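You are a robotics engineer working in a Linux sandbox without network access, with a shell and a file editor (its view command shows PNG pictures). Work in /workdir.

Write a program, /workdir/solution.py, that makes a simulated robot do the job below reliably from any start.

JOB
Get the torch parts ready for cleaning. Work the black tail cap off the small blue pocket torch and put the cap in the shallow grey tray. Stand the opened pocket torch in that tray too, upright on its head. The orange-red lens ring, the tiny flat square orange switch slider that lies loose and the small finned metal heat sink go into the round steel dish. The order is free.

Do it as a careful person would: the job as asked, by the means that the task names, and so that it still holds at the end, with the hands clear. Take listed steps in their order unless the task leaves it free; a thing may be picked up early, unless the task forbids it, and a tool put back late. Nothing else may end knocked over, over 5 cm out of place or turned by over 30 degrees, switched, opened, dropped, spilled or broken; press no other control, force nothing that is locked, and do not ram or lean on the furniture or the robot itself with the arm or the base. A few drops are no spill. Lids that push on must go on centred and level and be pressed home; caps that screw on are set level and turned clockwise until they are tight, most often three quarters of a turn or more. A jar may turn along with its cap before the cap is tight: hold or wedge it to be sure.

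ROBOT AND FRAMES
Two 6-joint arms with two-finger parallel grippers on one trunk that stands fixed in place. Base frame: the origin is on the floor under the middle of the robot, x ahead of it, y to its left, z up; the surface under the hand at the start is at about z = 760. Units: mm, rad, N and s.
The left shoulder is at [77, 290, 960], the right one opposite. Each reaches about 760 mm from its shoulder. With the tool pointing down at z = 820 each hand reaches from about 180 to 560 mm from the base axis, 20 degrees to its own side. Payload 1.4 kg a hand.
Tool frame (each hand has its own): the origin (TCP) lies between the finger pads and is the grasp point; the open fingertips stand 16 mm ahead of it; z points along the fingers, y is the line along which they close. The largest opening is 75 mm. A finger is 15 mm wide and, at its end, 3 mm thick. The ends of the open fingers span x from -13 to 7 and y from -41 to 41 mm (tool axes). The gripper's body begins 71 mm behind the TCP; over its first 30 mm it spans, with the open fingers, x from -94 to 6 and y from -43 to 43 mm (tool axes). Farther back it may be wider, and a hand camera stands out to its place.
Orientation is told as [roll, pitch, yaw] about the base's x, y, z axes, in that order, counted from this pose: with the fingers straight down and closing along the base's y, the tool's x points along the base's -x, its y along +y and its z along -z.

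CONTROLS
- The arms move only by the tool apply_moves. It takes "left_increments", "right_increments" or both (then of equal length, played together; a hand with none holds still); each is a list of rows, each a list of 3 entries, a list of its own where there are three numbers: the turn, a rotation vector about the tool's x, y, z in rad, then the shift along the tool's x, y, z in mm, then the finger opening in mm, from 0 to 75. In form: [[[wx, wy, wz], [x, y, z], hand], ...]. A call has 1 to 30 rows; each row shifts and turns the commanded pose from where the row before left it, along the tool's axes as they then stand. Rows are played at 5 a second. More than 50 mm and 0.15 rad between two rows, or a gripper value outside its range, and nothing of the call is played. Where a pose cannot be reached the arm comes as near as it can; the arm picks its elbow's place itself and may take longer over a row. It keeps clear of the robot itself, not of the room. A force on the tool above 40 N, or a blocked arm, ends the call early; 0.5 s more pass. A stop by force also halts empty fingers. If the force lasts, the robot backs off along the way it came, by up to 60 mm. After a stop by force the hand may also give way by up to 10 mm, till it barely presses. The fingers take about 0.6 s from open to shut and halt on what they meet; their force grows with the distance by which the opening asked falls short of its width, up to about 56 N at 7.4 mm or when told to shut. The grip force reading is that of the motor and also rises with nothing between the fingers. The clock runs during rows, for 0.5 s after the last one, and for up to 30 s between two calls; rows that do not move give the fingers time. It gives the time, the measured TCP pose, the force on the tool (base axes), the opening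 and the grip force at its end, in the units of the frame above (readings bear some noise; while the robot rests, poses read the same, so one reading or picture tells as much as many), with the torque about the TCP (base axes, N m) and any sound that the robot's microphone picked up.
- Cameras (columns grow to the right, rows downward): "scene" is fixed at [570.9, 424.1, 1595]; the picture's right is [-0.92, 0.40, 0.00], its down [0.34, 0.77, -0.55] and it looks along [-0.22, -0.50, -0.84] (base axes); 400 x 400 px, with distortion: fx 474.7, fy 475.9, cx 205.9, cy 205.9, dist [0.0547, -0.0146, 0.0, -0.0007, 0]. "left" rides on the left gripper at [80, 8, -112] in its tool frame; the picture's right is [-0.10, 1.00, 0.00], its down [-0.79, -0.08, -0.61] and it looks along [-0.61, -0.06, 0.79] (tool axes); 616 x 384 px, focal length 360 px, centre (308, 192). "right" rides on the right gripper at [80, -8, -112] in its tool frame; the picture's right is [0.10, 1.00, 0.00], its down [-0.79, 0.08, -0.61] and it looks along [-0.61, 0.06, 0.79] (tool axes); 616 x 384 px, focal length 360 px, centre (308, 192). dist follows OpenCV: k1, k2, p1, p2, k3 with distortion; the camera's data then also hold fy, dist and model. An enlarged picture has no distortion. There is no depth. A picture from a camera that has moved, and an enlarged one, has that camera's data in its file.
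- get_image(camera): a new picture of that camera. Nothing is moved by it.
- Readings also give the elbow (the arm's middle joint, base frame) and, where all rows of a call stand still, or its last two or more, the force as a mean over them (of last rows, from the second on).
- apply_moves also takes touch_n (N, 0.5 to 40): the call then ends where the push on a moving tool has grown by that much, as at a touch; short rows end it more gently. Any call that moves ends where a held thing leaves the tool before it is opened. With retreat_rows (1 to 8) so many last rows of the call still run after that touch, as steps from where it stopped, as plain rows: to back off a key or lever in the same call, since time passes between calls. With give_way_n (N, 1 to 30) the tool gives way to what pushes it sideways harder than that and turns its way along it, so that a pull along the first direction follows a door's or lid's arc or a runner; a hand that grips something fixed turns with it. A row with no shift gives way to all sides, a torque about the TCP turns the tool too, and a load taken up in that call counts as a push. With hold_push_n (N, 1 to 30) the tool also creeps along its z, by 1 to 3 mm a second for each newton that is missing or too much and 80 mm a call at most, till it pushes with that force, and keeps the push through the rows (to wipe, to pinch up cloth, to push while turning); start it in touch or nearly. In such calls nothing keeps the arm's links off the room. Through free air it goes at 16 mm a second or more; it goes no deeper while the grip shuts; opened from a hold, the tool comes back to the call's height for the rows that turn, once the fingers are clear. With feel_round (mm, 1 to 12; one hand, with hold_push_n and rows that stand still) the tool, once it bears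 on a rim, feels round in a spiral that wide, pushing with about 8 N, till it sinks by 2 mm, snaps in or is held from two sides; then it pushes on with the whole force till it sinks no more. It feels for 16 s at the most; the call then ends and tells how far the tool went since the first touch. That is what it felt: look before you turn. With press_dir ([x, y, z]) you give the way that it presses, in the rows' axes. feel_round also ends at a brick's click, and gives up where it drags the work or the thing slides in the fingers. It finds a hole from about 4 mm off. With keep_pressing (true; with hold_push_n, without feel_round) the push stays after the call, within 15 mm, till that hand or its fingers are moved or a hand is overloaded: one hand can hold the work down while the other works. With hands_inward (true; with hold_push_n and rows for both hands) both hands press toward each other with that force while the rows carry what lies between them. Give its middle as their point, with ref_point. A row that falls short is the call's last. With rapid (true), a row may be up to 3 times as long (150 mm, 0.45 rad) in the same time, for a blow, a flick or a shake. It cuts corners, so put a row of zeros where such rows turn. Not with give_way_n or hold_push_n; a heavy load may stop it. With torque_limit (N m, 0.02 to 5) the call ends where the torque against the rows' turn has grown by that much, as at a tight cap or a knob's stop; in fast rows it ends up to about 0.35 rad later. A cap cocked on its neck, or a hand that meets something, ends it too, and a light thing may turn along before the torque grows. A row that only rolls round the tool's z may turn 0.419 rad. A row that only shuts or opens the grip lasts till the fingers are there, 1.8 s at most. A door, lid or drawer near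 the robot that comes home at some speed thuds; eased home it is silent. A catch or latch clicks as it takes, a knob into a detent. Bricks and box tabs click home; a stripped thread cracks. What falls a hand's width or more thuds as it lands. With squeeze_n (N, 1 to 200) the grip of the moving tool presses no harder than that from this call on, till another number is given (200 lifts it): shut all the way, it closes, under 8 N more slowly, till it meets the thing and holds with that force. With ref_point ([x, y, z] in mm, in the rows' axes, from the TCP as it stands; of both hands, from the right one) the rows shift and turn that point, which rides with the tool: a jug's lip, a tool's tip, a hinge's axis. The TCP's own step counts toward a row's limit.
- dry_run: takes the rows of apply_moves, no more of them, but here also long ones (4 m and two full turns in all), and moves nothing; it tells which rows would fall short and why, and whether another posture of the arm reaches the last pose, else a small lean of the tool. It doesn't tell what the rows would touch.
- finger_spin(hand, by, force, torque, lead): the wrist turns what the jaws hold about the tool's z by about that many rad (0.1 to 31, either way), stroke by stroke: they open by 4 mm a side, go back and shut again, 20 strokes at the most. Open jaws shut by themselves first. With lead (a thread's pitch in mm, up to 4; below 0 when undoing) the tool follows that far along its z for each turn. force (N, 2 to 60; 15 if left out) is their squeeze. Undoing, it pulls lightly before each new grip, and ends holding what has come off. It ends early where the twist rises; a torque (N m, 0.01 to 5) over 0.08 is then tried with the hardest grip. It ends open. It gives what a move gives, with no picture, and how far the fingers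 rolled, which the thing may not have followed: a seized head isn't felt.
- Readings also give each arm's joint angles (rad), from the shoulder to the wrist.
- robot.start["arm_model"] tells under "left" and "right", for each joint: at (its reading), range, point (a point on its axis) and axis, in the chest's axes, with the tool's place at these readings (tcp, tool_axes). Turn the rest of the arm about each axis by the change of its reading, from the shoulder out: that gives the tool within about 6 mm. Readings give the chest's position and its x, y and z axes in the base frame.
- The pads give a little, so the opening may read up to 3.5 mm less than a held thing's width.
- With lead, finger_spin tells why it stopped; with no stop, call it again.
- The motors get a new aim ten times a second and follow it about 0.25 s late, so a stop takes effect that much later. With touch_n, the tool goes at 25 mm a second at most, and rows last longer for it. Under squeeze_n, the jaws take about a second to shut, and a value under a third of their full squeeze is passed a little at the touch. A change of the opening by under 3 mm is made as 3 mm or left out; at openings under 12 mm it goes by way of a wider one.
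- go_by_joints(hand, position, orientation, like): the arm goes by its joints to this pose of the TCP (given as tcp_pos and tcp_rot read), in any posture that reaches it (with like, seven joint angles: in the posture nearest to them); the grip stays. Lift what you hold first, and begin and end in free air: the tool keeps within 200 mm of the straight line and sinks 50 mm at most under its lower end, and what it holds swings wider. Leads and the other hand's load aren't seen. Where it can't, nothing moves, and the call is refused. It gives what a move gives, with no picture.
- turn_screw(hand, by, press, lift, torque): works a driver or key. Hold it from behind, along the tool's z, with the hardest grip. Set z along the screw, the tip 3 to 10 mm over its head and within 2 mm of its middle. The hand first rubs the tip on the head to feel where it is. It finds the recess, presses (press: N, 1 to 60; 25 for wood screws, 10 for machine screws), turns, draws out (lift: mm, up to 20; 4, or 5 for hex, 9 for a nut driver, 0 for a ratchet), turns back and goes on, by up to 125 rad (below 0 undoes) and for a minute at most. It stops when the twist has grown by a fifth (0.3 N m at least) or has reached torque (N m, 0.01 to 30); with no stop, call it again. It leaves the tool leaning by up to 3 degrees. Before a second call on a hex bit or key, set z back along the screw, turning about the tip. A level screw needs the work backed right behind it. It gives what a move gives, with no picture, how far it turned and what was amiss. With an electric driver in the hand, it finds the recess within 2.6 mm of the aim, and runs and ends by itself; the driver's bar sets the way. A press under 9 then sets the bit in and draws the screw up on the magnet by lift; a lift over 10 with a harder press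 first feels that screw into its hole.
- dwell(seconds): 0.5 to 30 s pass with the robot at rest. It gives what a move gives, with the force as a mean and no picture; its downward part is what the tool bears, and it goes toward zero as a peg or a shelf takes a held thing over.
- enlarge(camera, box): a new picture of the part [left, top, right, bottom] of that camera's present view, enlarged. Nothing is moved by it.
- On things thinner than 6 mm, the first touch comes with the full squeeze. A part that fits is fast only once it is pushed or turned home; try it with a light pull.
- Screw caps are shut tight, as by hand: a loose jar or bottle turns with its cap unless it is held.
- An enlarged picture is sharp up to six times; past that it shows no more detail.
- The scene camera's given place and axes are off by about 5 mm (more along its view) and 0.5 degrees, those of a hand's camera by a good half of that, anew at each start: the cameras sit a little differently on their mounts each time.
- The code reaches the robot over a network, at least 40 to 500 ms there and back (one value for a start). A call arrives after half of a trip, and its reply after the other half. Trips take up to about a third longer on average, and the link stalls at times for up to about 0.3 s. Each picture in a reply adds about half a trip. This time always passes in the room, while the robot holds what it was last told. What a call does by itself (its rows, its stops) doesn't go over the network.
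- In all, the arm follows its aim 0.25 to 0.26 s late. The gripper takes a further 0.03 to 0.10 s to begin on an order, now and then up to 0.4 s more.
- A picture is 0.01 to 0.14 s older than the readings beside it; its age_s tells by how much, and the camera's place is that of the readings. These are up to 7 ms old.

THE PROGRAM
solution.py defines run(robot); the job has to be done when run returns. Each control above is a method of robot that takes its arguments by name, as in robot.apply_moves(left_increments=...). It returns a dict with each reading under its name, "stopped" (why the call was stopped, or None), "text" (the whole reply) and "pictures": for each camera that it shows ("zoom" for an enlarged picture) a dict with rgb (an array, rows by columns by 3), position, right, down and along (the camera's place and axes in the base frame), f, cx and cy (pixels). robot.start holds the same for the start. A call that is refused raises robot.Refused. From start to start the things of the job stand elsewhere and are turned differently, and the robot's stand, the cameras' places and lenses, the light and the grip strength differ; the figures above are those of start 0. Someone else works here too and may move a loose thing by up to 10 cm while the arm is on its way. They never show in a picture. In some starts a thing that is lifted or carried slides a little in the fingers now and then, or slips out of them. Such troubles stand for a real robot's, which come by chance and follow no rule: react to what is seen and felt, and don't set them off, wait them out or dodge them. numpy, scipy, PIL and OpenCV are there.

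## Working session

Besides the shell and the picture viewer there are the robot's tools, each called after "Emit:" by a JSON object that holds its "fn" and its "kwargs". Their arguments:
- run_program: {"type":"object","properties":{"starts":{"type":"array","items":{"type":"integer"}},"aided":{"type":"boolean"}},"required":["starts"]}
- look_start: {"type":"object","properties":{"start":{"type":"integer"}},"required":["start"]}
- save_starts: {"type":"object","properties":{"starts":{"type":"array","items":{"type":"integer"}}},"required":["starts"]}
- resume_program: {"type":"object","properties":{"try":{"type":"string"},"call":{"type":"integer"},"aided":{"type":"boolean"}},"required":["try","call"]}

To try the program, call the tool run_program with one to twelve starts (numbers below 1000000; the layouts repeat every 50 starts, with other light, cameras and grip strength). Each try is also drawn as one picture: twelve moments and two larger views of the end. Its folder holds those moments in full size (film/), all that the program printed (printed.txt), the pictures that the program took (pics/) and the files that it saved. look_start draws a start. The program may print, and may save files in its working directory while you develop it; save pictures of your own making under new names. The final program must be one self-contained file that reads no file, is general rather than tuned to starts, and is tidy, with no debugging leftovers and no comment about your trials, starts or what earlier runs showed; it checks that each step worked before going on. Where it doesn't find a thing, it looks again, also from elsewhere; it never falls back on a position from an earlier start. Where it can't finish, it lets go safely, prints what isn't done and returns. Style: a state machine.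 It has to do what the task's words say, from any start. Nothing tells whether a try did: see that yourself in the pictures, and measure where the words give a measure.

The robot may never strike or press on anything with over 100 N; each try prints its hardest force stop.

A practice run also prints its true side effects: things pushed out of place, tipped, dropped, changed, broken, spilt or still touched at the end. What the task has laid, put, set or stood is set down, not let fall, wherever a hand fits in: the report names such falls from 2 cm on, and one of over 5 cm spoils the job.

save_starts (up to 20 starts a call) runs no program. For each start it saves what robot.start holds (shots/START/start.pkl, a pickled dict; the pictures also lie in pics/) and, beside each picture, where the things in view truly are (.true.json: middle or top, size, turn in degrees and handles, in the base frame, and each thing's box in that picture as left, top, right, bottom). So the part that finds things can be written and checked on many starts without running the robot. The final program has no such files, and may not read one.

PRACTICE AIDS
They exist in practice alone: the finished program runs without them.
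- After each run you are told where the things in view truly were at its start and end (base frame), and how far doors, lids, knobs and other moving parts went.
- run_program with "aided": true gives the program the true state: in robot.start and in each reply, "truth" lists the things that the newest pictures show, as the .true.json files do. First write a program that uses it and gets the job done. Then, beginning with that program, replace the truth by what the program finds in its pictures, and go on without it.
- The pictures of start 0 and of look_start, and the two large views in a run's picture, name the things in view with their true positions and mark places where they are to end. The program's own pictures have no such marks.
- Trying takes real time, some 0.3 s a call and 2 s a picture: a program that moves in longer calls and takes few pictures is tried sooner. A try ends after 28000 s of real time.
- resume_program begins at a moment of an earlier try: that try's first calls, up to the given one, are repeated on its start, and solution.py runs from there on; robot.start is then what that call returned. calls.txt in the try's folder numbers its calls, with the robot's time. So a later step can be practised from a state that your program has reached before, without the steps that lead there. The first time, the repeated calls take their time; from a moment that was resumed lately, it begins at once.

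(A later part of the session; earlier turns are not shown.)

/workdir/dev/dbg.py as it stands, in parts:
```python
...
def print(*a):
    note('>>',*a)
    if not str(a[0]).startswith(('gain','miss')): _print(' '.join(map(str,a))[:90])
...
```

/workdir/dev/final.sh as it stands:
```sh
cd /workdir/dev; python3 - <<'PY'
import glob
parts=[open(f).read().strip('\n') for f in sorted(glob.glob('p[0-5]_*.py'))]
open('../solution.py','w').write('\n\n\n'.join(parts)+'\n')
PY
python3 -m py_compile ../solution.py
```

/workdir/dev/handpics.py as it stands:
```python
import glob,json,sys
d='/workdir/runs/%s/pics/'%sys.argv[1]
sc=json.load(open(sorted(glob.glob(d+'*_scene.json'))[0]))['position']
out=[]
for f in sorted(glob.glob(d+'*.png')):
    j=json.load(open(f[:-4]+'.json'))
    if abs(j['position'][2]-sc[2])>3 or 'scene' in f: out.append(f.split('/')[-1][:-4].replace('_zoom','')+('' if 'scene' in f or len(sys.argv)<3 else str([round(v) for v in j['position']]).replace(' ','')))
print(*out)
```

```bash
cd /workdir/dev; sh final.sh; cp ../solution.py v048.py; awk 'length>120' ../solution.py | wc -l; grep -n -i -E "trial|debug|start [0-9]|truth|open\(|pickle|todo" ../solution.py; python3 -m pyflakes ../solution.py 2>&1 | head; diff <(cat v038.py) ../solution.py | grep -c '^[<>]'; md5sum ../solution.py
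```

```text
0
python3.13: No module named pyflakes
42
c32cdf8c26af1800e3d9f8fe4757c824  ../solution.py
```

Emit:
{"fn": "run_program", "kwargs": {"starts": [146,183,182,187,181,139,140,141,142,143,144,145]}}

```text
start 146: the program ran to its end; ended at 375 s after 296 calls; force stops 0; side effects: none; picture: runs/048_start146/film.png
truly, at the start (base frame, mm): pocket torch middle [483.0, -124.0, 798.0], turned -154.0 degrees; parts tray top [534.0, -380.0, 764.0], turned 126.0 degrees; lens ring middle [504.0, -37.0, 765.0], turned -88.0 degrees; steel dish middle [570.0, 73.0, 781.0], turned 180.0 degrees; switch cap middle [583.0, 140.0, 761.0], turned -83.0 degrees; used heat sink middle [557.0, 220.0, 766.0], turned -174.0 degrees; torch tail cap middle [483.0, -124.0, 844.0], turned -154.0 degrees; pocket torch switch middle [476.0, -111.0, 802.0], slid to -0.0 (shut 0.0, open 6.0); parts tray middle [534.0, -380.0, 772.0], turned 126.0 degrees
truly, at the end (base frame, mm): pocket torch middle [550.0, -419.0, 802.0], turned 169.0 degrees; parts tray top [534.0, -380.0, 764.0], turned 126.0 degrees; lens ring middle [589.0, 57.0, 788.0], turned -69.0 degrees; steel dish middle [576.0, 64.0, 781.0], turned 180.0 degrees; switch cap middle [589.0, 55.0, 768.0], turned -23.0 degrees; used heat sink middle [582.0, 61.0, 776.0], turned 156.0 degrees; torch tail cap middle [493.0, -336.0, 772.0], turned 169.0 degrees; parts tray middle [534.0, -380.0, 772.0], turned 126.0 degrees
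truly, parts that move: pocket torch switch slides from 0 (shut) to 6 (open) mm: -0 at the start, -0 to -0 on the way, -0 at the end; volume knob turns from 0 (shut) to 270 (open) degrees: 70 at the start, 70 to 70 on the way, 70 at the end; bass knob turns from -135 (shut) to 135 (open) degrees: -0 at the start, -0 to -0 on the way, -0 at the end; treble knob turns from -135 (shut) to 135 (open) degrees: 50 at the start, 50 to 50 on the way, 50 at the end; red clip jaw turns from 0 (shut) to 14 (open) degrees: -0 at the start, -0 to -0 on the way, -0 at the end; cell tester sliding contact slides from 0 (shut) to 12 (open) mm: 0 at the start, 0 to 0 on the way, 0 at the end

start 183: the program ran to its end; ended at 409 s after 315 calls; force stops 0; side effects: none; picture: runs/048_start183/film.png
truly, at the start (base frame, mm): pocket torch middle [601.0, 8.0, 798.0], turned 171.0 degrees; parts tray top [557.0, -283.0, 764.0], turned 25.0 degrees; lens ring middle [476.0, -21.0, 765.0], turned 81.0 degrees; steel dish middle [670.0, 229.0, 781.0], turned -138.0 degrees; switch cap middle [627.0, 126.0, 761.0], turned 13.0 degrees; used heat sink middle [565.0, 216.0, 766.0], turned -56.0 degrees; torch tail cap middle [601.0, 8.0, 844.0], turned 171.0 degrees; parts tray middle [557.0, -283.0, 772.0], turned 25.0 degrees; pocket torch switch middle [603.0, 23.0, 802.0], slid to -0.0 (shut 0.0, open 6.0)
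truly, at the end (base frame, mm): pocket torch middle [598.0, -263.0, 802.0], turned 144.0 degrees; parts tray top [557.0, -283.0, 764.0], turned 25.0 degrees; lens ring middle [667.0, 233.0, 783.0], turned 115.0 degrees; steel dish middle [671.0, 231.0, 781.0], turned -138.0 degrees; switch cap middle [690.0, 234.0, 768.0], turned -4.0 degrees; used heat sink middle [684.0, 222.0, 777.0], turned -12.0 degrees; torch tail cap middle [511.0, -297.0, 772.0], turned 148.0 degrees; parts tray middle [557.0, -283.0, 772.0], turned 25.0 degrees; pocket torch switch middle [606.0, -251.0, 806.0], slid to -0.0 (shut 0.0, open 6.0)
truly, parts that move: pocket torch switch slides from 0 (shut) to 6 (open) mm: -0 at the start, -0 to -0 on the way, -0 at the end; volume knob turns from 0 (shut) to 270 (open) degrees: 70 at the start, 70 to 70 on the way, 70 at the end; bass knob turns from -135 (shut) to 135 (open) degrees: -0 at the start, -0 to -0 on the way, -0 at the end; treble knob turns from -135 (shut) to 135 (open) degrees: 50 at the start, 50 to 50 on the way, 50 at the end; red clip jaw turns from 0 (shut) to 14 (open) degrees: -0 at the start, -0 to -0 on the way, -0 at the end; small black clip jaw turns from 0 (shut) to 14 (open) degrees: -0 at the start, -0 to -0 on the way, -0 at the end; cell tester sliding contact slides from 0 (shut) to 12 (open) mm: 0 at the start, 0 to 0 on the way, 0 at the end; phone power button slides from 0 (shut) to 0 (open) mm: -0 at the start, -0 to -0 on the way, -0 at the end

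start 182: the program ran to its end; ended at 409 s after 327 calls; force stops 0; side effects: none; picture: runs/048_start182/film.png
truly, at the start (base frame, mm): pocket torch middle [432.0, -148.0, 798.0], turned -143.0 degrees; parts tray top [457.0, -321.0, 764.0], turned -140.0 degrees; lens ring middle [525.0, -116.0, 765.0], turned 127.0 degrees; steel dish middle [534.0, 121.0, 781.0], turned 166.0 degrees; switch cap middle [553.0, 13.0, 761.0], turned 66.0 degrees; used heat sink middle [403.0, 74.0, 766.0], turned -81.0 degrees; torch tail cap middle [432.0, -148.0, 844.0], turned -143.0 degrees; pocket torch switch middle [423.0, -136.0, 802.0], slid to -0.0 (shut 0.0, open 6.0); parts tray middle [457.0, -321.0, 772.0], turned -140.0 degrees
truly, at the end (base frame, mm): pocket torch middle [496.0, -304.0, 802.0], turned -163.0 degrees; parts tray top [457.0, -325.0, 764.0], turned -140.0 degrees; lens ring middle [547.0, 126.0, 785.0], turned 154.0 degrees; steel dish middle [539.0, 125.0, 781.0], turned 167.0 degrees; switch cap middle [552.0, 125.0, 768.0], turned 74.0 degrees; used heat sink middle [536.0, 130.0, 773.0], turned -105.0 degrees; torch tail cap middle [433.0, -366.0, 772.0], turned -170.0 degrees; parts tray middle [457.0, -325.0, 772.0], turned -140.0 degrees; pocket torch switch middle [492.0, -289.0, 806.0], slid to -0.0 (shut 0.0, open 6.0)
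truly, parts that move: pocket torch switch slides from 0 (shut) to 6 (open) mm: -0 at the start, -0 to -0 on the way, -0 at the end; volume knob turns from 0 (shut) to 270 (open) degrees: 70 at the start, 70 to 70 on the way, 70 at the end; bass knob turns from -135 (shut) to 135 (open) degrees: -0 at the start, -0 to -0 on the way, -0 at the end; treble knob turns from -135 (shut) to 135 (open) degrees: 50 at the start, 50 to 50 on the way, 50 at the end; red clip jaw turns from 0 (shut) to 14 (open) degrees: -0 at the start, -0 to -0 on the way, -0 at the end
take: the heat sink is not where it was

start 187: the program ran to its end; ended at 423 s after 275 calls; force stops 0; side effects: none; picture: runs/048_start187/film.png
truly, at the start (base frame, mm): pocket torch middle [341.0, -55.0, 798.0], turned 166.0 degrees; parts tray top [477.0, -221.0, 764.0], turned -66.0 degrees; lens ring middle [414.0, 116.0, 765.0], turned -87.0 degrees; steel dish middle [513.0, 225.0, 781.0], turned 7.0 degrees; switch cap middle [427.0, 214.0, 761.0], turned -165.0 degrees; used heat sink middle [370.0, 264.0, 766.0], turned -114.0 degrees; torch tail cap middle [341.0, -55.0, 844.0], turned 166.0 degrees; pocket torch switch middle [345.0, -40.0, 802.0], slid to -0.0 (shut 0.0, open 6.0); parts tray middle [477.0, -221.0, 772.0], turned -66.0 degrees; treble knob middle [649.0, 152.0, 771.0], turned to 50.0 degrees (shut -135.0, open 135.0); bass knob middle [654.0, 133.0, 771.0], turned to -0.0 degrees (shut -135.0, open 135.0); volume knob middle [658.0, 114.0, 771.0], turned to 70.0 degrees (shut 0.0, open 270.0)
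truly, at the end (base frame, mm): pocket torch middle [463.0, -182.0, 802.0], turned 142.0 degrees; parts tray top [477.0, -221.0, 764.0], turned -66.0 degrees; lens ring middle [527.0, 222.0, 789.0], turned -64.0 degrees; steel dish middle [513.0, 225.0, 781.0], turned 7.0 degrees; switch cap middle [526.0, 220.0, 768.0], turned 174.0 degrees; used heat sink middle [515.0, 224.0, 775.0], turned -101.0 degrees; torch tail cap middle [494.0, -262.0, 772.0], turned 132.0 degrees; parts tray middle [477.0, -221.0, 772.0], turned -66.0 degrees; pocket torch switch middle [472.0, -170.0, 806.0], slid to -0.0 (shut 0.0, open 6.0); block battery middle [605.0, -479.0, 768.0], turned 82.0 degrees
truly, parts that move: pocket torch switch slides from 0 (shut) to 6 (open) mm: -0 at the start, -0 to -0 on the way, -0 at the end; treble knob turns from -135 (shut) to 135 (open) degrees: 50 at the start, 50 to 50 on the way, 50 at the end; bass knob turns from -135 (shut) to 135 (open) degrees: -0 at the start, -0 to -0 on the way, -0 at the end; volume knob turns from 0 (shut) to 270 (open) degrees: 70 at the start, 70 to 70 on the way, 70 at the end; red clip jaw turns from 0 (shut) to 14 (open) degrees: -0 at the start, -0 to -0 on the way, -0 at the end; phone power button slides from 0 (shut) to 0 (open) mm: -0 at the start, -0 to -0 on the way, -0 at the end; phone volume down button slides from 0 (shut) to 0 (open) mm: -0 at the start, -0 to -0 on the way, -0 at the end

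start 181: the program ran to its end; ended at 368 s after 312 calls; force stops 0; side effects: none; picture: runs/048_start181/film.png
truly, at the start (base frame, mm): pocket torch middle [409.0, 6.0, 798.0], turned 144.0 degrees; parts tray top [508.0, -333.0, 764.0], turned 39.0 degrees; lens ring middle [389.0, 126.0, 765.0], turned 29.0 degrees; steel dish middle [542.0, 147.0, 781.0], turned -8.0 degrees; switch cap middle [498.0, 68.0, 761.0], turned 147.0 degrees; used heat sink middle [468.0, 239.0, 766.0], turned 172.0 degrees; torch tail cap middle [409.0, 6.0, 844.0], turned 144.0 degrees; pocket torch switch middle [418.0, 18.0, 802.0], slid to -0.0 (shut 0.0, open 6.0); parts tray middle [508.0, -333.0, 772.0], turned 39.0 degrees
truly, at the end (base frame, mm): pocket torch middle [547.0, -308.0, 802.0], turned 107.0 degrees; lens ring middle [537.0, 152.0, 786.0], turned 34.0 degrees; steel dish middle [544.0, 147.0, 781.0], turned -8.0 degrees; switch cap middle [557.0, 145.0, 768.0], turned 161.0 degrees; used heat sink middle [543.0, 151.0, 775.0], turned 161.0 degrees; torch tail cap middle [468.0, -358.0, 772.0], turned 95.0 degrees; parts tray middle [508.0, -333.0, 772.0], turned 39.0 degrees; pocket torch switch middle [561.0, -304.0, 806.0], slid to -0.0 (shut 0.0, open 6.0)
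truly, parts that move: pocket torch switch slides from 0 (shut) to 6 (open) mm: -0 at the start, -0 to -0 on the way, -0 at the end; volume knob turns from 0 (shut) to 270 (open) degrees: 70 at the start, 70 to 70 on the way, 70 at the end; bass knob turns from -135 (shut) to 135 (open) degrees: -0 at the start, -0 to -0 on the way, -0 at the end; treble knob turns from -135 (shut) to 135 (open) degrees: 50 at the start, 50 to 50 on the way, 50 at the end; red clip jaw turns from 0 (shut) to 14 (open) degrees: -0 at the start, -0 to -0 on the way, -0 at the end; cell tester sliding contact slides from 0 (shut) to 12 (open) mm: 0 at the start, 0 to 0 on the way, 0 at the end
take: the heat sink is not where it was

start 139: the program ran to its end; ended at 347 s after 295 calls; force stops 0; side effects: none; picture: runs/048_start139/film.png
truly, at the start (base frame, mm): pocket torch middle [478.0, -36.0, 798.0], turned -48.0 degrees; parts tray top [460.0, -281.0, 764.0], turned 149.0 degrees; lens ring middle [404.0, 124.0, 765.0], turned 0.0 degrees; steel dish middle [571.0, 97.0, 781.0], turned -148.0 degrees; switch cap middle [576.0, 205.0, 761.0], turned 99.0 degrees; used heat sink middle [541.0, 359.0, 766.0], turned -153.0 degrees; torch tail cap middle [478.0, -36.0, 844.0], turned -48.0 degrees; pocket torch switch middle [467.0, -46.0, 802.0], slid to -0.0 (shut 0.0, open 6.0); parts tray middle [460.0, -281.0, 772.0], turned 149.0 degrees; treble knob middle [699.0, 152.0, 771.0], turned to 50.0 degrees (shut -135.0, open 135.0)
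truly, at the end (base frame, mm): pocket torch middle [494.0, -296.0, 802.0], turned -80.0 degrees; parts tray top [460.0, -281.0, 764.0], turned 149.0 degrees; lens ring middle [580.0, 96.0, 789.0], turned 12.0 degrees; steel dish middle [571.0, 97.0, 781.0], turned -148.0 degrees; switch cap middle [583.0, 95.0, 769.0], turned 68.0 degrees; used heat sink middle [574.0, 96.0, 775.0], turned 159.0 degrees; torch tail cap middle [411.0, -258.0, 772.0], turned -75.0 degrees; pocket torch switch middle [479.0, -298.0, 806.0], slid to -0.0 (shut 0.0, open 6.0); parts tray middle [460.0, -281.0, 772.0], turned 149.0 degrees
truly, parts that move: pocket torch switch slides from 0 (shut) to 6 (open) mm: -0 at the start, -0 to -0 on the way, -0 at the end; treble knob turns from -135 (shut) to 135 (open) degrees: 50 at the start, 50 to 50 on the way, 50 at the end; volume knob turns from 0 (shut) to 270 (open) degrees: 70 at the start, 70 to 70 on the way, 70 at the end; bass knob turns from -135 (shut) to 135 (open) degrees: -0 at the start, -0 to -0 on the way, -0 at the end; red clip jaw turns from 0 (shut) to 14 (open) degrees: -0 at the start, -0 to -0 on the way, -0 at the end; small black clip jaw turns from 0 (shut) to 14 (open) degrees: -0 at the start, -0 to -0 on the way, -0 at the end

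start 140: the program ran to its end; ended at 619 s after 372 calls; force stops 0; side effects: none; picture: runs/048_start140/film.png
truly, at the start (base frame, mm): pocket torch middle [666.0, 17.0, 798.0], turned 131.0 degrees; parts tray top [566.0, -296.0, 764.0], turned 56.0 degrees; lens ring middle [491.0, 57.0, 765.0], turned -33.0 degrees; steel dish middle [661.0, 194.0, 781.0], turned -102.0 degrees; switch cap middle [424.0, 225.0, 761.0], turned 94.0 degrees; used heat sink middle [542.0, 160.0, 766.0], turned -61.0 degrees; torch tail cap middle [666.0, 17.0, 844.0], turned 131.0 degrees; parts tray middle [566.0, -296.0, 772.0], turned 56.0 degrees
truly, at the end (base frame, mm): pocket torch middle [593.0, -264.0, 802.0], turned 109.0 degrees; parts tray top [566.0, -296.0, 764.0], turned 56.0 degrees; lens ring middle [668.0, 196.0, 787.0], turned -15.0 degrees; steel dish middle [666.0, 193.0, 781.0], turned -102.0 degrees; switch cap middle [685.0, 189.0, 768.0], turned 169.0 degrees; used heat sink middle [673.0, 193.0, 775.0], turned -16.0 degrees; torch tail cap middle [537.0, -340.0, 772.0], turned 96.0 degrees; parts tray middle [566.0, -296.0, 772.0], turned 56.0 degrees
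truly, parts that move: volume knob turns from 0 (shut) to 270 (open) degrees: 70 at the start, 70 to 70 on the way, 70 at the end; bass knob turns from -135 (shut) to 135 (open) degrees: -0 at the start, -0 to -0 on the way, -0 at the end; treble knob turns from -135 (shut) to 135 (open) degrees: 50 at the start, 50 to 50 on the way, 50 at the end; red clip jaw turns from 0 (shut) to 14 (open) degrees: -0 at the start, -0 to -0 on the way, -0 at the end; small black clip jaw turns from 0 (shut) to 14 (open) degrees: -0 at the start, -0 to -0 on the way, -0 at the end; pocket torch switch slides from 0 (shut) to 6 (open) mm: -0 at the start, -0 to -0 on the way, -0 at the end; cell tester sliding contact slides from 0 (shut) to 12 (open) mm: 0 at the start, 0 to 0 on the way, 0 at the end; phone power button slides from 0 (shut) to 0 (open) mm: -0 at the start, -0 to -0 on the way, -0 at the end
put: the left arm was stopped: stopped in row 4 (left hand): the held thing left the tool; the commanded pose is now the measured one
put: the left hand has lost its load

start 141: the program ran to its end; ended at 435 s after 319 calls; force stops 0; side effects: none; picture: runs/048_start141/film.png
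truly, at the start (base frame, mm): pocket torch middle [498.0, -34.0, 798.0], turned 104.0 degrees; parts tray top [523.0, -251.0, 764.0], turned 80.0 degrees; lens ring middle [439.0, 82.0, 765.0], turned -19.0 degrees; steel dish middle [653.0, 195.0, 781.0], turned -90.0 degrees; switch cap middle [479.0, 239.0, 761.0], turned -108.0 degrees; used heat sink middle [481.0, 149.0, 766.0], turned -40.0 degrees; torch tail cap middle [498.0, -34.0, 844.0], turned 104.0 degrees; parts tray middle [523.0, -251.0, 772.0], turned 80.0 degrees
truly, at the end (base frame, mm): pocket torch middle [530.0, -209.0, 802.0], turned 83.0 degrees; parts tray top [523.0, -251.0, 764.0], turned 80.0 degrees; lens ring middle [650.0, 187.0, 784.0], turned 7.0 degrees; steel dish middle [659.0, 191.0, 781.0], turned -91.0 degrees; used heat sink middle [666.0, 185.0, 775.0], turned -13.0 degrees; torch tail cap middle [509.0, -294.0, 772.0], turned 68.0 degrees; parts tray middle [523.0, -251.0, 772.0], turned 80.0 degrees
truly, parts that move: volume knob turns from 0 (shut) to 270 (open) degrees: 70 at the start, 70 to 70 on the way, 70 at the end; bass knob turns from -135 (shut) to 135 (open) degrees: -0 at the start, -0 to -0 on the way, -0 at the end; treble knob turns from -135 (shut) to 135 (open) degrees: 50 at the start, 50 to 50 on the way, 50 at the end; red clip jaw turns from 0 (shut) to 14 (open) degrees: -0 at the start, -0 to -0 on the way, -0 at the end; pocket torch switch slides from 0 (shut) to 6 (open) mm: -0 at the start, -0 to -0 on the way, -0 at the end; small black clip jaw turns from 0 (shut) to 14 (open) degrees: -0 at the start, -0 to -0 on the way, -0 at the end
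take: the switch slider is not where it was

start 142: the program ran to its end; ended at 357 s after 291 calls; force stops 0; side effects: none; picture: runs/048_start142/film.png
truly, at the start (base frame, mm): pocket torch middle [452.0, 25.0, 798.0], turned -6.0 degrees; parts tray top [453.0, -339.0, 764.0], turned 54.0 degrees; lens ring middle [516.0, -46.0, 765.0], turned -8.0 degrees; steel dish middle [545.0, 72.0, 781.0], turned -172.0 degrees; switch cap middle [449.0, 111.0, 761.0], turned -5.0 degrees; used heat sink middle [343.0, 244.0, 766.0], turned 91.0 degrees; torch tail cap middle [452.0, 25.0, 844.0], turned -6.0 degrees; pocket torch switch middle [450.0, 10.0, 802.0], slid to -0.0 (shut 0.0, open 6.0); parts tray middle [453.0, -339.0, 772.0], turned 54.0 degrees; treble knob middle [649.0, 52.0, 771.0], turned to 50.0 degrees (shut -135.0, open 135.0); bass knob middle [654.0, 33.0, 771.0], turned to -0.0 degrees (shut -135.0, open 135.0); volume knob middle [658.0, 14.0, 771.0], turned to 70.0 degrees (shut 0.0, open 270.0)
truly, at the end (base frame, mm): pocket torch middle [485.0, -309.0, 802.0], turned -47.0 degrees; parts tray top [453.0, -339.0, 764.0], turned 54.0 degrees; lens ring middle [551.0, 69.0, 788.0], turned -3.0 degrees; steel dish middle [546.0, 73.0, 781.0], turned -171.0 degrees; switch cap middle [560.0, 67.0, 768.0], turned -23.0 degrees; used heat sink middle [560.0, 68.0, 776.0], turned 70.0 degrees; torch tail cap middle [422.0, -374.0, 772.0], turned -61.0 degrees; parts tray middle [453.0, -339.0, 772.0], turned 54.0 degrees; stylus middle [620.0, -401.0, 764.0], turned 75.0 degrees
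truly, parts that move: pocket torch switch slides from 0 (shut) to 6 (open) mm: -0 at the start, -0 to -0 on the way, -0 at the end; treble knob turns from -135 (shut) to 135 (open) degrees: 50 at the start, 50 to 50 on the way, 50 at the end; bass knob turns from -135 (shut) to 135 (open) degrees: -0 at the start, -0 to -0 on the way, -0 at the end; volume knob turns from 0 (shut) to 270 (open) degrees: 70 at the start, 70 to 70 on the way, 70 at the end; red clip jaw turns from 0 (shut) to 14 (open) degrees: -0 at the start, -0 to -0 on the way, -0 at the end

start 143: the program ran to its end; ended at 444 s after 269 calls; force stops 0; side effects: none; picture: runs/048_start143/film.png
truly, at the start (base frame, mm): pocket torch middle [634.0, -5.0, 798.0], turned -70.0 degrees; parts tray top [499.0, -224.0, 764.0], turned -163.0 degrees; lens ring middle [489.0, -12.0, 765.0], turned -97.0 degrees; steel dish middle [672.0, 223.0, 781.0], turned 25.0 degrees; switch cap middle [538.0, 174.0, 761.0], turned -123.0 degrees; used heat sink middle [546.0, 235.0, 766.0], turned -78.0 degrees; parts tray middle [499.0, -224.0, 772.0], turned -163.0 degrees; torch tail cap middle [634.0, -5.0, 844.0], turned -70.0 degrees; pocket torch switch middle [620.0, -10.0, 802.0], slid to -0.0 (shut 0.0, open 6.0)
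truly, at the end (base frame, mm): pocket torch middle [551.0, -204.0, 802.0], turned -82.0 degrees; parts tray top [499.0, -224.0, 764.0], turned -163.0 degrees; lens ring middle [667.0, 220.0, 784.0], turned -68.0 degrees; steel dish middle [675.0, 220.0, 781.0], turned 26.0 degrees; switch cap middle [693.0, 214.0, 768.0], turned 174.0 degrees; used heat sink middle [682.0, 214.0, 775.0], turned -96.0 degrees; torch tail cap middle [461.0, -228.0, 772.0], turned -93.0 degrees; parts tray middle [499.0, -224.0, 772.0], turned -163.0 degrees; pocket torch switch middle [536.0, -206.0, 806.0], slid to -0.0 (shut 0.0, open 6.0)
truly, parts that move: pocket torch switch slides from 0 (shut) to 6 (open) mm: -0 at the start, -0 to -0 on the way, -0 at the end; volume knob turns from 0 (shut) to 270 (open) degrees: 70 at the start, 70 to 70 on the way, 70 at the end; bass knob turns from -135 (shut) to 135 (open) degrees: -0 at the start, -0 to -0 on the way, -0 at the end; treble knob turns from -135 (shut) to 135 (open) degrees: 50 at the start, 50 to 50 on the way, 50 at the end; red clip jaw turns from 0 (shut) to 14 (open) degrees: -0 at the start, -0 to -0 on the way, -0 at the end

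start 144: the program ran to its end; ended at 386 s after 289 calls; force stops 0; side effects: none; picture: runs/048_start144/film.png
truly, at the start (base frame, mm): pocket torch middle [560.0, -52.0, 798.0], turned 42.0 degrees; parts tray top [550.0, -274.0, 764.0], turned -173.0 degrees; lens ring middle [469.0, -46.0, 765.0], turned 159.0 degrees; steel dish middle [490.0, 118.0, 781.0], turned -42.0 degrees; switch cap middle [596.0, 263.0, 761.0], turned 156.0 degrees; used heat sink middle [521.0, 386.0, 766.0], turned -176.0 degrees; torch tail cap middle [560.0, -52.0, 844.0], turned 42.0 degrees; pocket torch switch middle [570.0, -63.0, 802.0], slid to -0.0 (shut 0.0, open 6.0); parts tray middle [550.0, -274.0, 772.0], turned -173.0 degrees
truly, at the end (base frame, mm): pocket torch middle [595.0, -269.0, 802.0], turned 19.0 degrees; parts tray top [550.0, -274.0, 764.0], turned -173.0 degrees; lens ring middle [499.0, 124.0, 788.0], turned -150.0 degrees; steel dish middle [494.0, 119.0, 781.0], turned -42.0 degrees; switch cap middle [493.0, 115.0, 768.0], turned 159.0 degrees; used heat sink middle [499.0, 125.0, 775.0], turned 162.0 degrees; torch tail cap middle [509.0, -279.0, 772.0], turned 15.0 degrees; parts tray middle [550.0, -274.0, 772.0], turned -173.0 degrees
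truly, parts that move: pocket torch switch slides from 0 (shut) to 6 (open) mm: -0 at the start, -0 to -0 on the way, -0 at the end; volume knob turns from 0 (shut) to 270 (open) degrees: 70 at the start, 70 to 70 on the way, 70 at the end; red clip jaw turns from 0 (shut) to 14 (open) degrees: -0 at the start, -0 to -0 on the way, -0 at the end; bass knob turns from -135 (shut) to 135 (open) degrees: -0 at the start, -0 to -0 on the way, -0 at the end; treble knob turns from -135 (shut) to 135 (open) degrees: 50 at the start, 50 to 50 on the way, 50 at the end

start 145: the program ran to its end; ended at 389 s after 305 calls; force stops 0; side effects: none; picture: runs/048_start145/film.png
truly, at the start (base frame, mm): pocket torch middle [538.0, 15.0, 798.0], turned 25.0 degrees; parts tray top [458.0, -217.0, 764.0], turned 37.0 degrees; lens ring middle [398.0, 39.0, 765.0], turned 67.0 degrees; steel dish middle [610.0, 158.0, 781.0], turned 124.0 degrees; switch cap middle [447.0, 244.0, 761.0], turned -77.0 degrees; used heat sink middle [515.0, 229.0, 766.0], turned -80.0 degrees; parts tray middle [458.0, -217.0, 772.0], turned 37.0 degrees; torch tail cap middle [538.0, 15.0, 844.0], turned 25.0 degrees; pocket torch switch middle [544.0, 1.0, 802.0], slid to -0.0 (shut 0.0, open 6.0)
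truly, at the end (base frame, mm): pocket torch middle [481.0, -203.0, 802.0], turned 8.0 degrees; parts tray top [458.0, -217.0, 764.0], turned 37.0 degrees; lens ring middle [627.0, 160.0, 788.0], turned 85.0 degrees; steel dish middle [616.0, 161.0, 781.0], turned 127.0 degrees; switch cap middle [632.0, 156.0, 768.0], turned -14.0 degrees; used heat sink middle [617.0, 166.0, 775.0], turned -110.0 degrees; torch tail cap middle [406.0, -247.0, 772.0], turned 3.0 degrees; pocket torch switch middle [484.0, -218.0, 806.0], slid to -0.0 (shut 0.0, open 6.0); parts tray middle [458.0, -217.0, 772.0], turned 37.0 degrees
truly, parts that move: pocket torch switch slides from 0 (shut) to 6 (open) mm: -0 at the start, -0 to -0 on the way, -0 at the end; volume knob turns from 0 (shut) to 270 (open) degrees: 70 at the start, 70 to 70 on the way, 70 at the end; bass knob turns from -135 (shut) to 135 (open) degrees: -0 at the start, -0 to -0 on the way, -0 at the end; treble knob turns from -135 (shut) to 135 (open) degrees: 50 at the start, 50 to 50 on the way, 50 at the end; red clip jaw turns from 0 (shut) to 14 (open) degrees: -0 at the start, -0 to -0 on the way, -0 at the end; cell tester sliding contact slides from 0 (shut) to 12 (open) mm: 0 at the start, 0 to 0 on the way, 0 at the end
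```

```bash
cd /workdir/dev; cat dishpics.py; cat m.py; python3 handpics.py 048_start141 | tr ' ' '\n' | tail -42 | tr '\n' ' '
```

```text
# the close-up of each look into the dish (last hand picture before each of the last three surveys)
import sys,glob,json,m
fs=[]
for r in sys.argv[2:]:
    d='/workdir/runs/%s/pics/'%r; P=sorted(glob.glob(d+'*.png')); got=[]
    for i,f in enumerate(P):
        if f.endswith('_scene.png') and i>3 and json.load(open(P[i-1][:-4]+'.json'))['position'][2]<1250: got.append(P[i-1])
    fs+=got[-int(sys.argv[1]):]
m.mont(fs,'/tmp/a.png',min(len(fs),5),0.6)
import cv2,sys,numpy as np
def mont(files,out,cols,scale=1.0):
    ims=[cv2.imread(f) if isinstance(f,str) else f for f in files]
    h=max(i.shape[0] for i in ims);w=max(i.shape[1] for i in ims)
    rows=(len(ims)+cols-1)//cols
    M=np.zeros((rows*h,cols*w,3),np.uint8)
    for k,i in enumerate(ims):
        M[k//cols*h:k//cols*h+i.shape[0],k%cols*w:k%cols*w+i.shape[1]]=i
        if isinstance(files[k],str): cv2.putText(M,files[k].split('/')[-1][:-4],(k%cols*w+2,k//cols*h+14),0,.5,(0,255,0),1)
    if scale!=1: M=cv2.resize(M,None,fx=scale,fy=scale,interpolation=cv2.INTER_AREA if scale<1 else cv2.INTER_CUBIC)
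    cv2.imwrite(out,M)
if __name__=='__main__':
    mont(sys.argv[4:],sys.argv[1],int(sys.argv[2]),float(sys.argv[3]))
105 111 113 116 123 124 128 130 138 141_scene 156 159 165_scene 180 182 184 189 195 197 208 209 212_scene 227 230 233 238 248 254 257 268 269 271_scene 290 292 294 303 312 317 319 332 333 335_scene 
```

```bash
cd /workdir/dev && python3 dishpics.py 3 048_start141 039_start138 && cp /tmp/a.png /tmp/dish_141_138.png; python3 - <<'PY'
import cv2
print(cv2.imread('/tmp/dish_141_138.png').shape)
PY
```

```text
(461, 1848, 3)
```

View /tmp/dish_141_138.png

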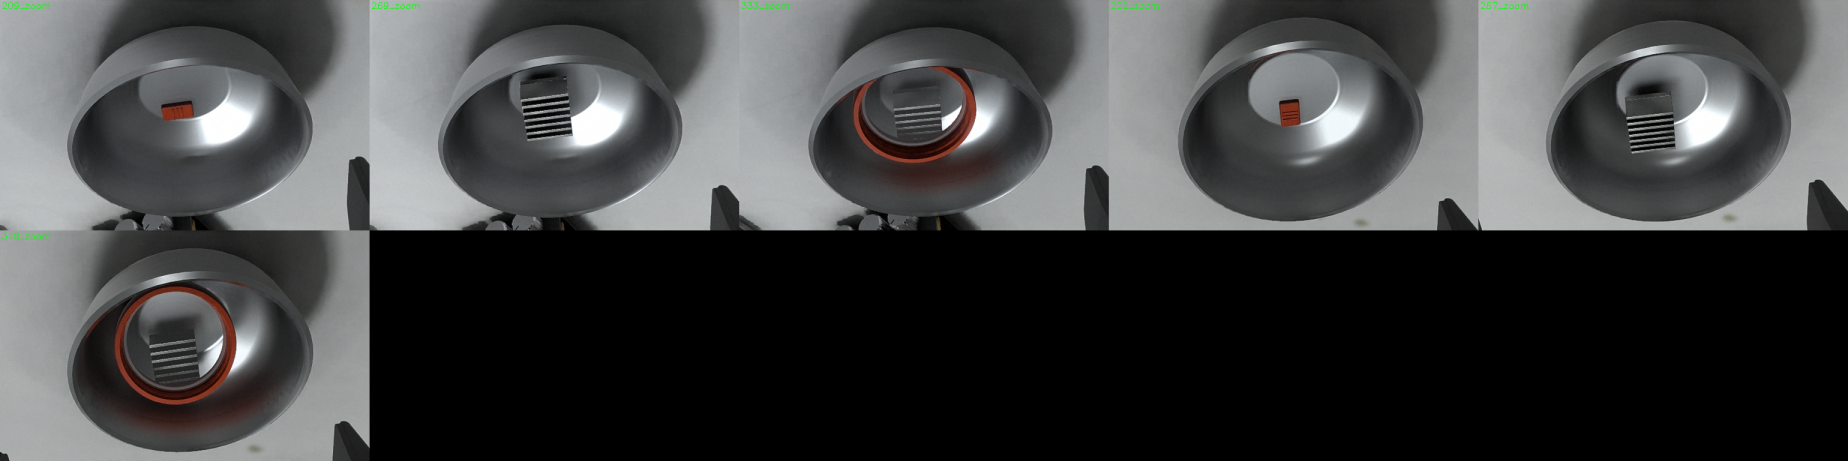

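View /workdir/runs/048_start140/film.png

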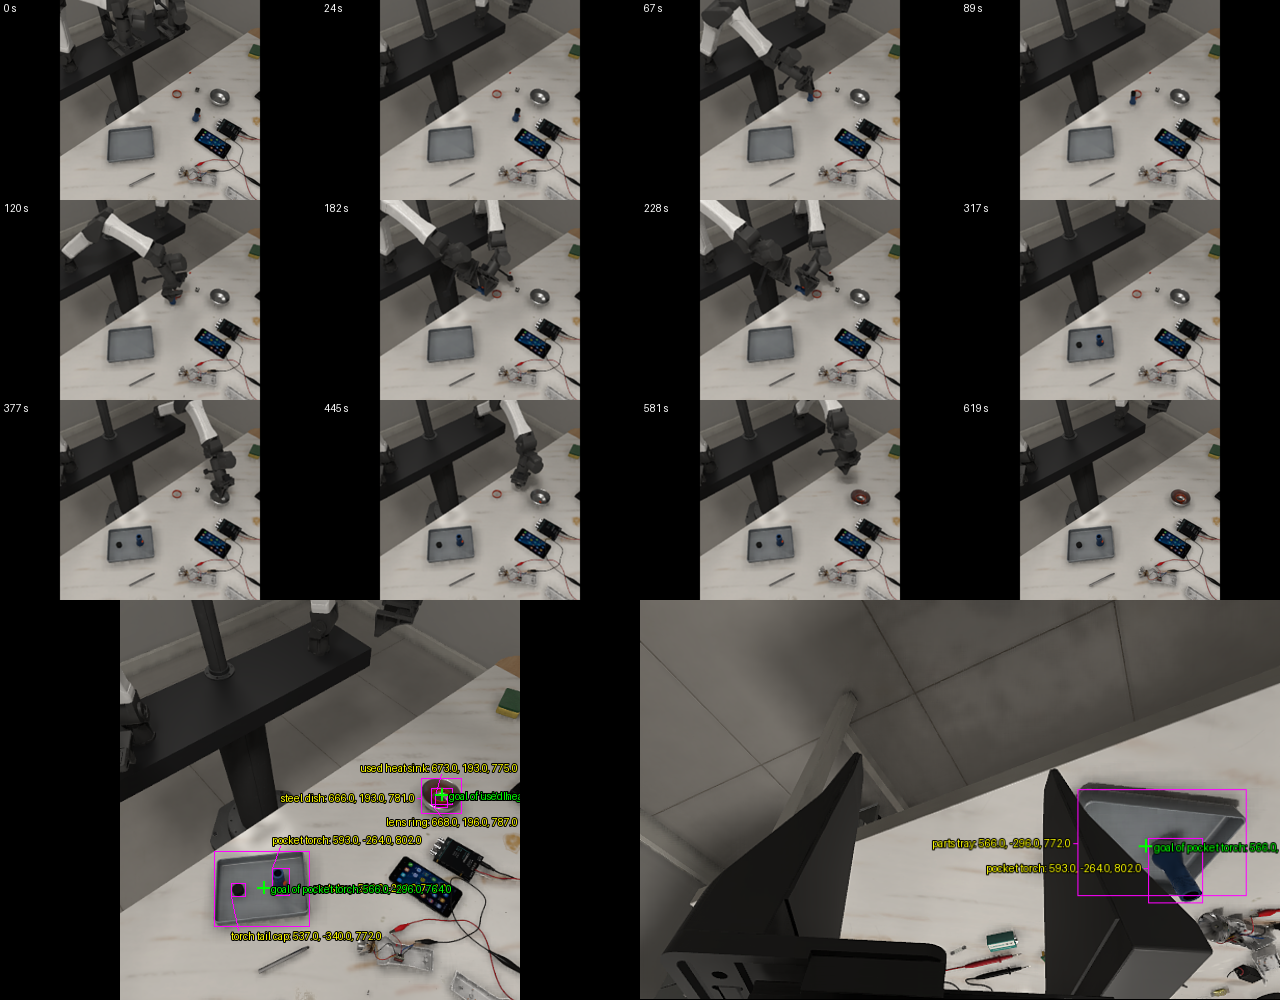

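```bash
cd /workdir/dev && python3 handpics.py 048_start140 1 | tr ' ' '\n' | tail -48 | tr '\n' ' '; ls ../runs/048_start140; cat ../runs/048_start140/printed.txt; md5sum ../solution.py v048.py ../runs/048_start140/solution.py
```

```text
113[507,95,872] 119[369,-264,916] 122[346,-128,1028] 124[356,-116,1013] 126[360,-109,1004] 134[364,-106,998] 139[365,-109,1004] 147[369,-108,996] 150[367,-110,1001] 157[463,-239,1000] 160[386,-294,1020] 163[438,-337,929] 172[443,-341,914] 177[385,-244,906] 180[412,-196,872] 183[423,-172,865] 190[387,-316,1009] 191[387,-316,1009] 193[460,-285,938] 195[460,-285,938] 203[466,-280,926] 207_scene 225[406,364,985] 227[422,345,919] 229[422,336,891] 235[420,328,866] 240[450,235,983] 242[537,224,878] 253[447,237,986] 254[447,237,986] 257_scene 276[467,299,976] 279[478,284,923] 282[483,276,899] 288[488,262,857] 294[455,232,974] 297[541,224,876] 308[449,236,990] 309[449,236,990] 311_scene 336[370,129,984] 338[387,114,933] 340[391,111,907] 345[396,106,867] 350[457,231,975] 354[540,224,886] 359_scene 389_scene calls.txt
film
film.png
pics
printed.txt
solution.py
put: the left arm was stopped: stopped in row 4 (left hand): the held thing left the tool; the commanded pose is now the measured one
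put: the left hand has lost its load
c32cdf8c26af1800e3d9f8fe4757c824  ../solution.py
c32cdf8c26af1800e3d9f8fe4757c824  v048.py
c32cdf8c26af1800e3d9f8fe4757c824  ../runs/048_start140/solution.py
```

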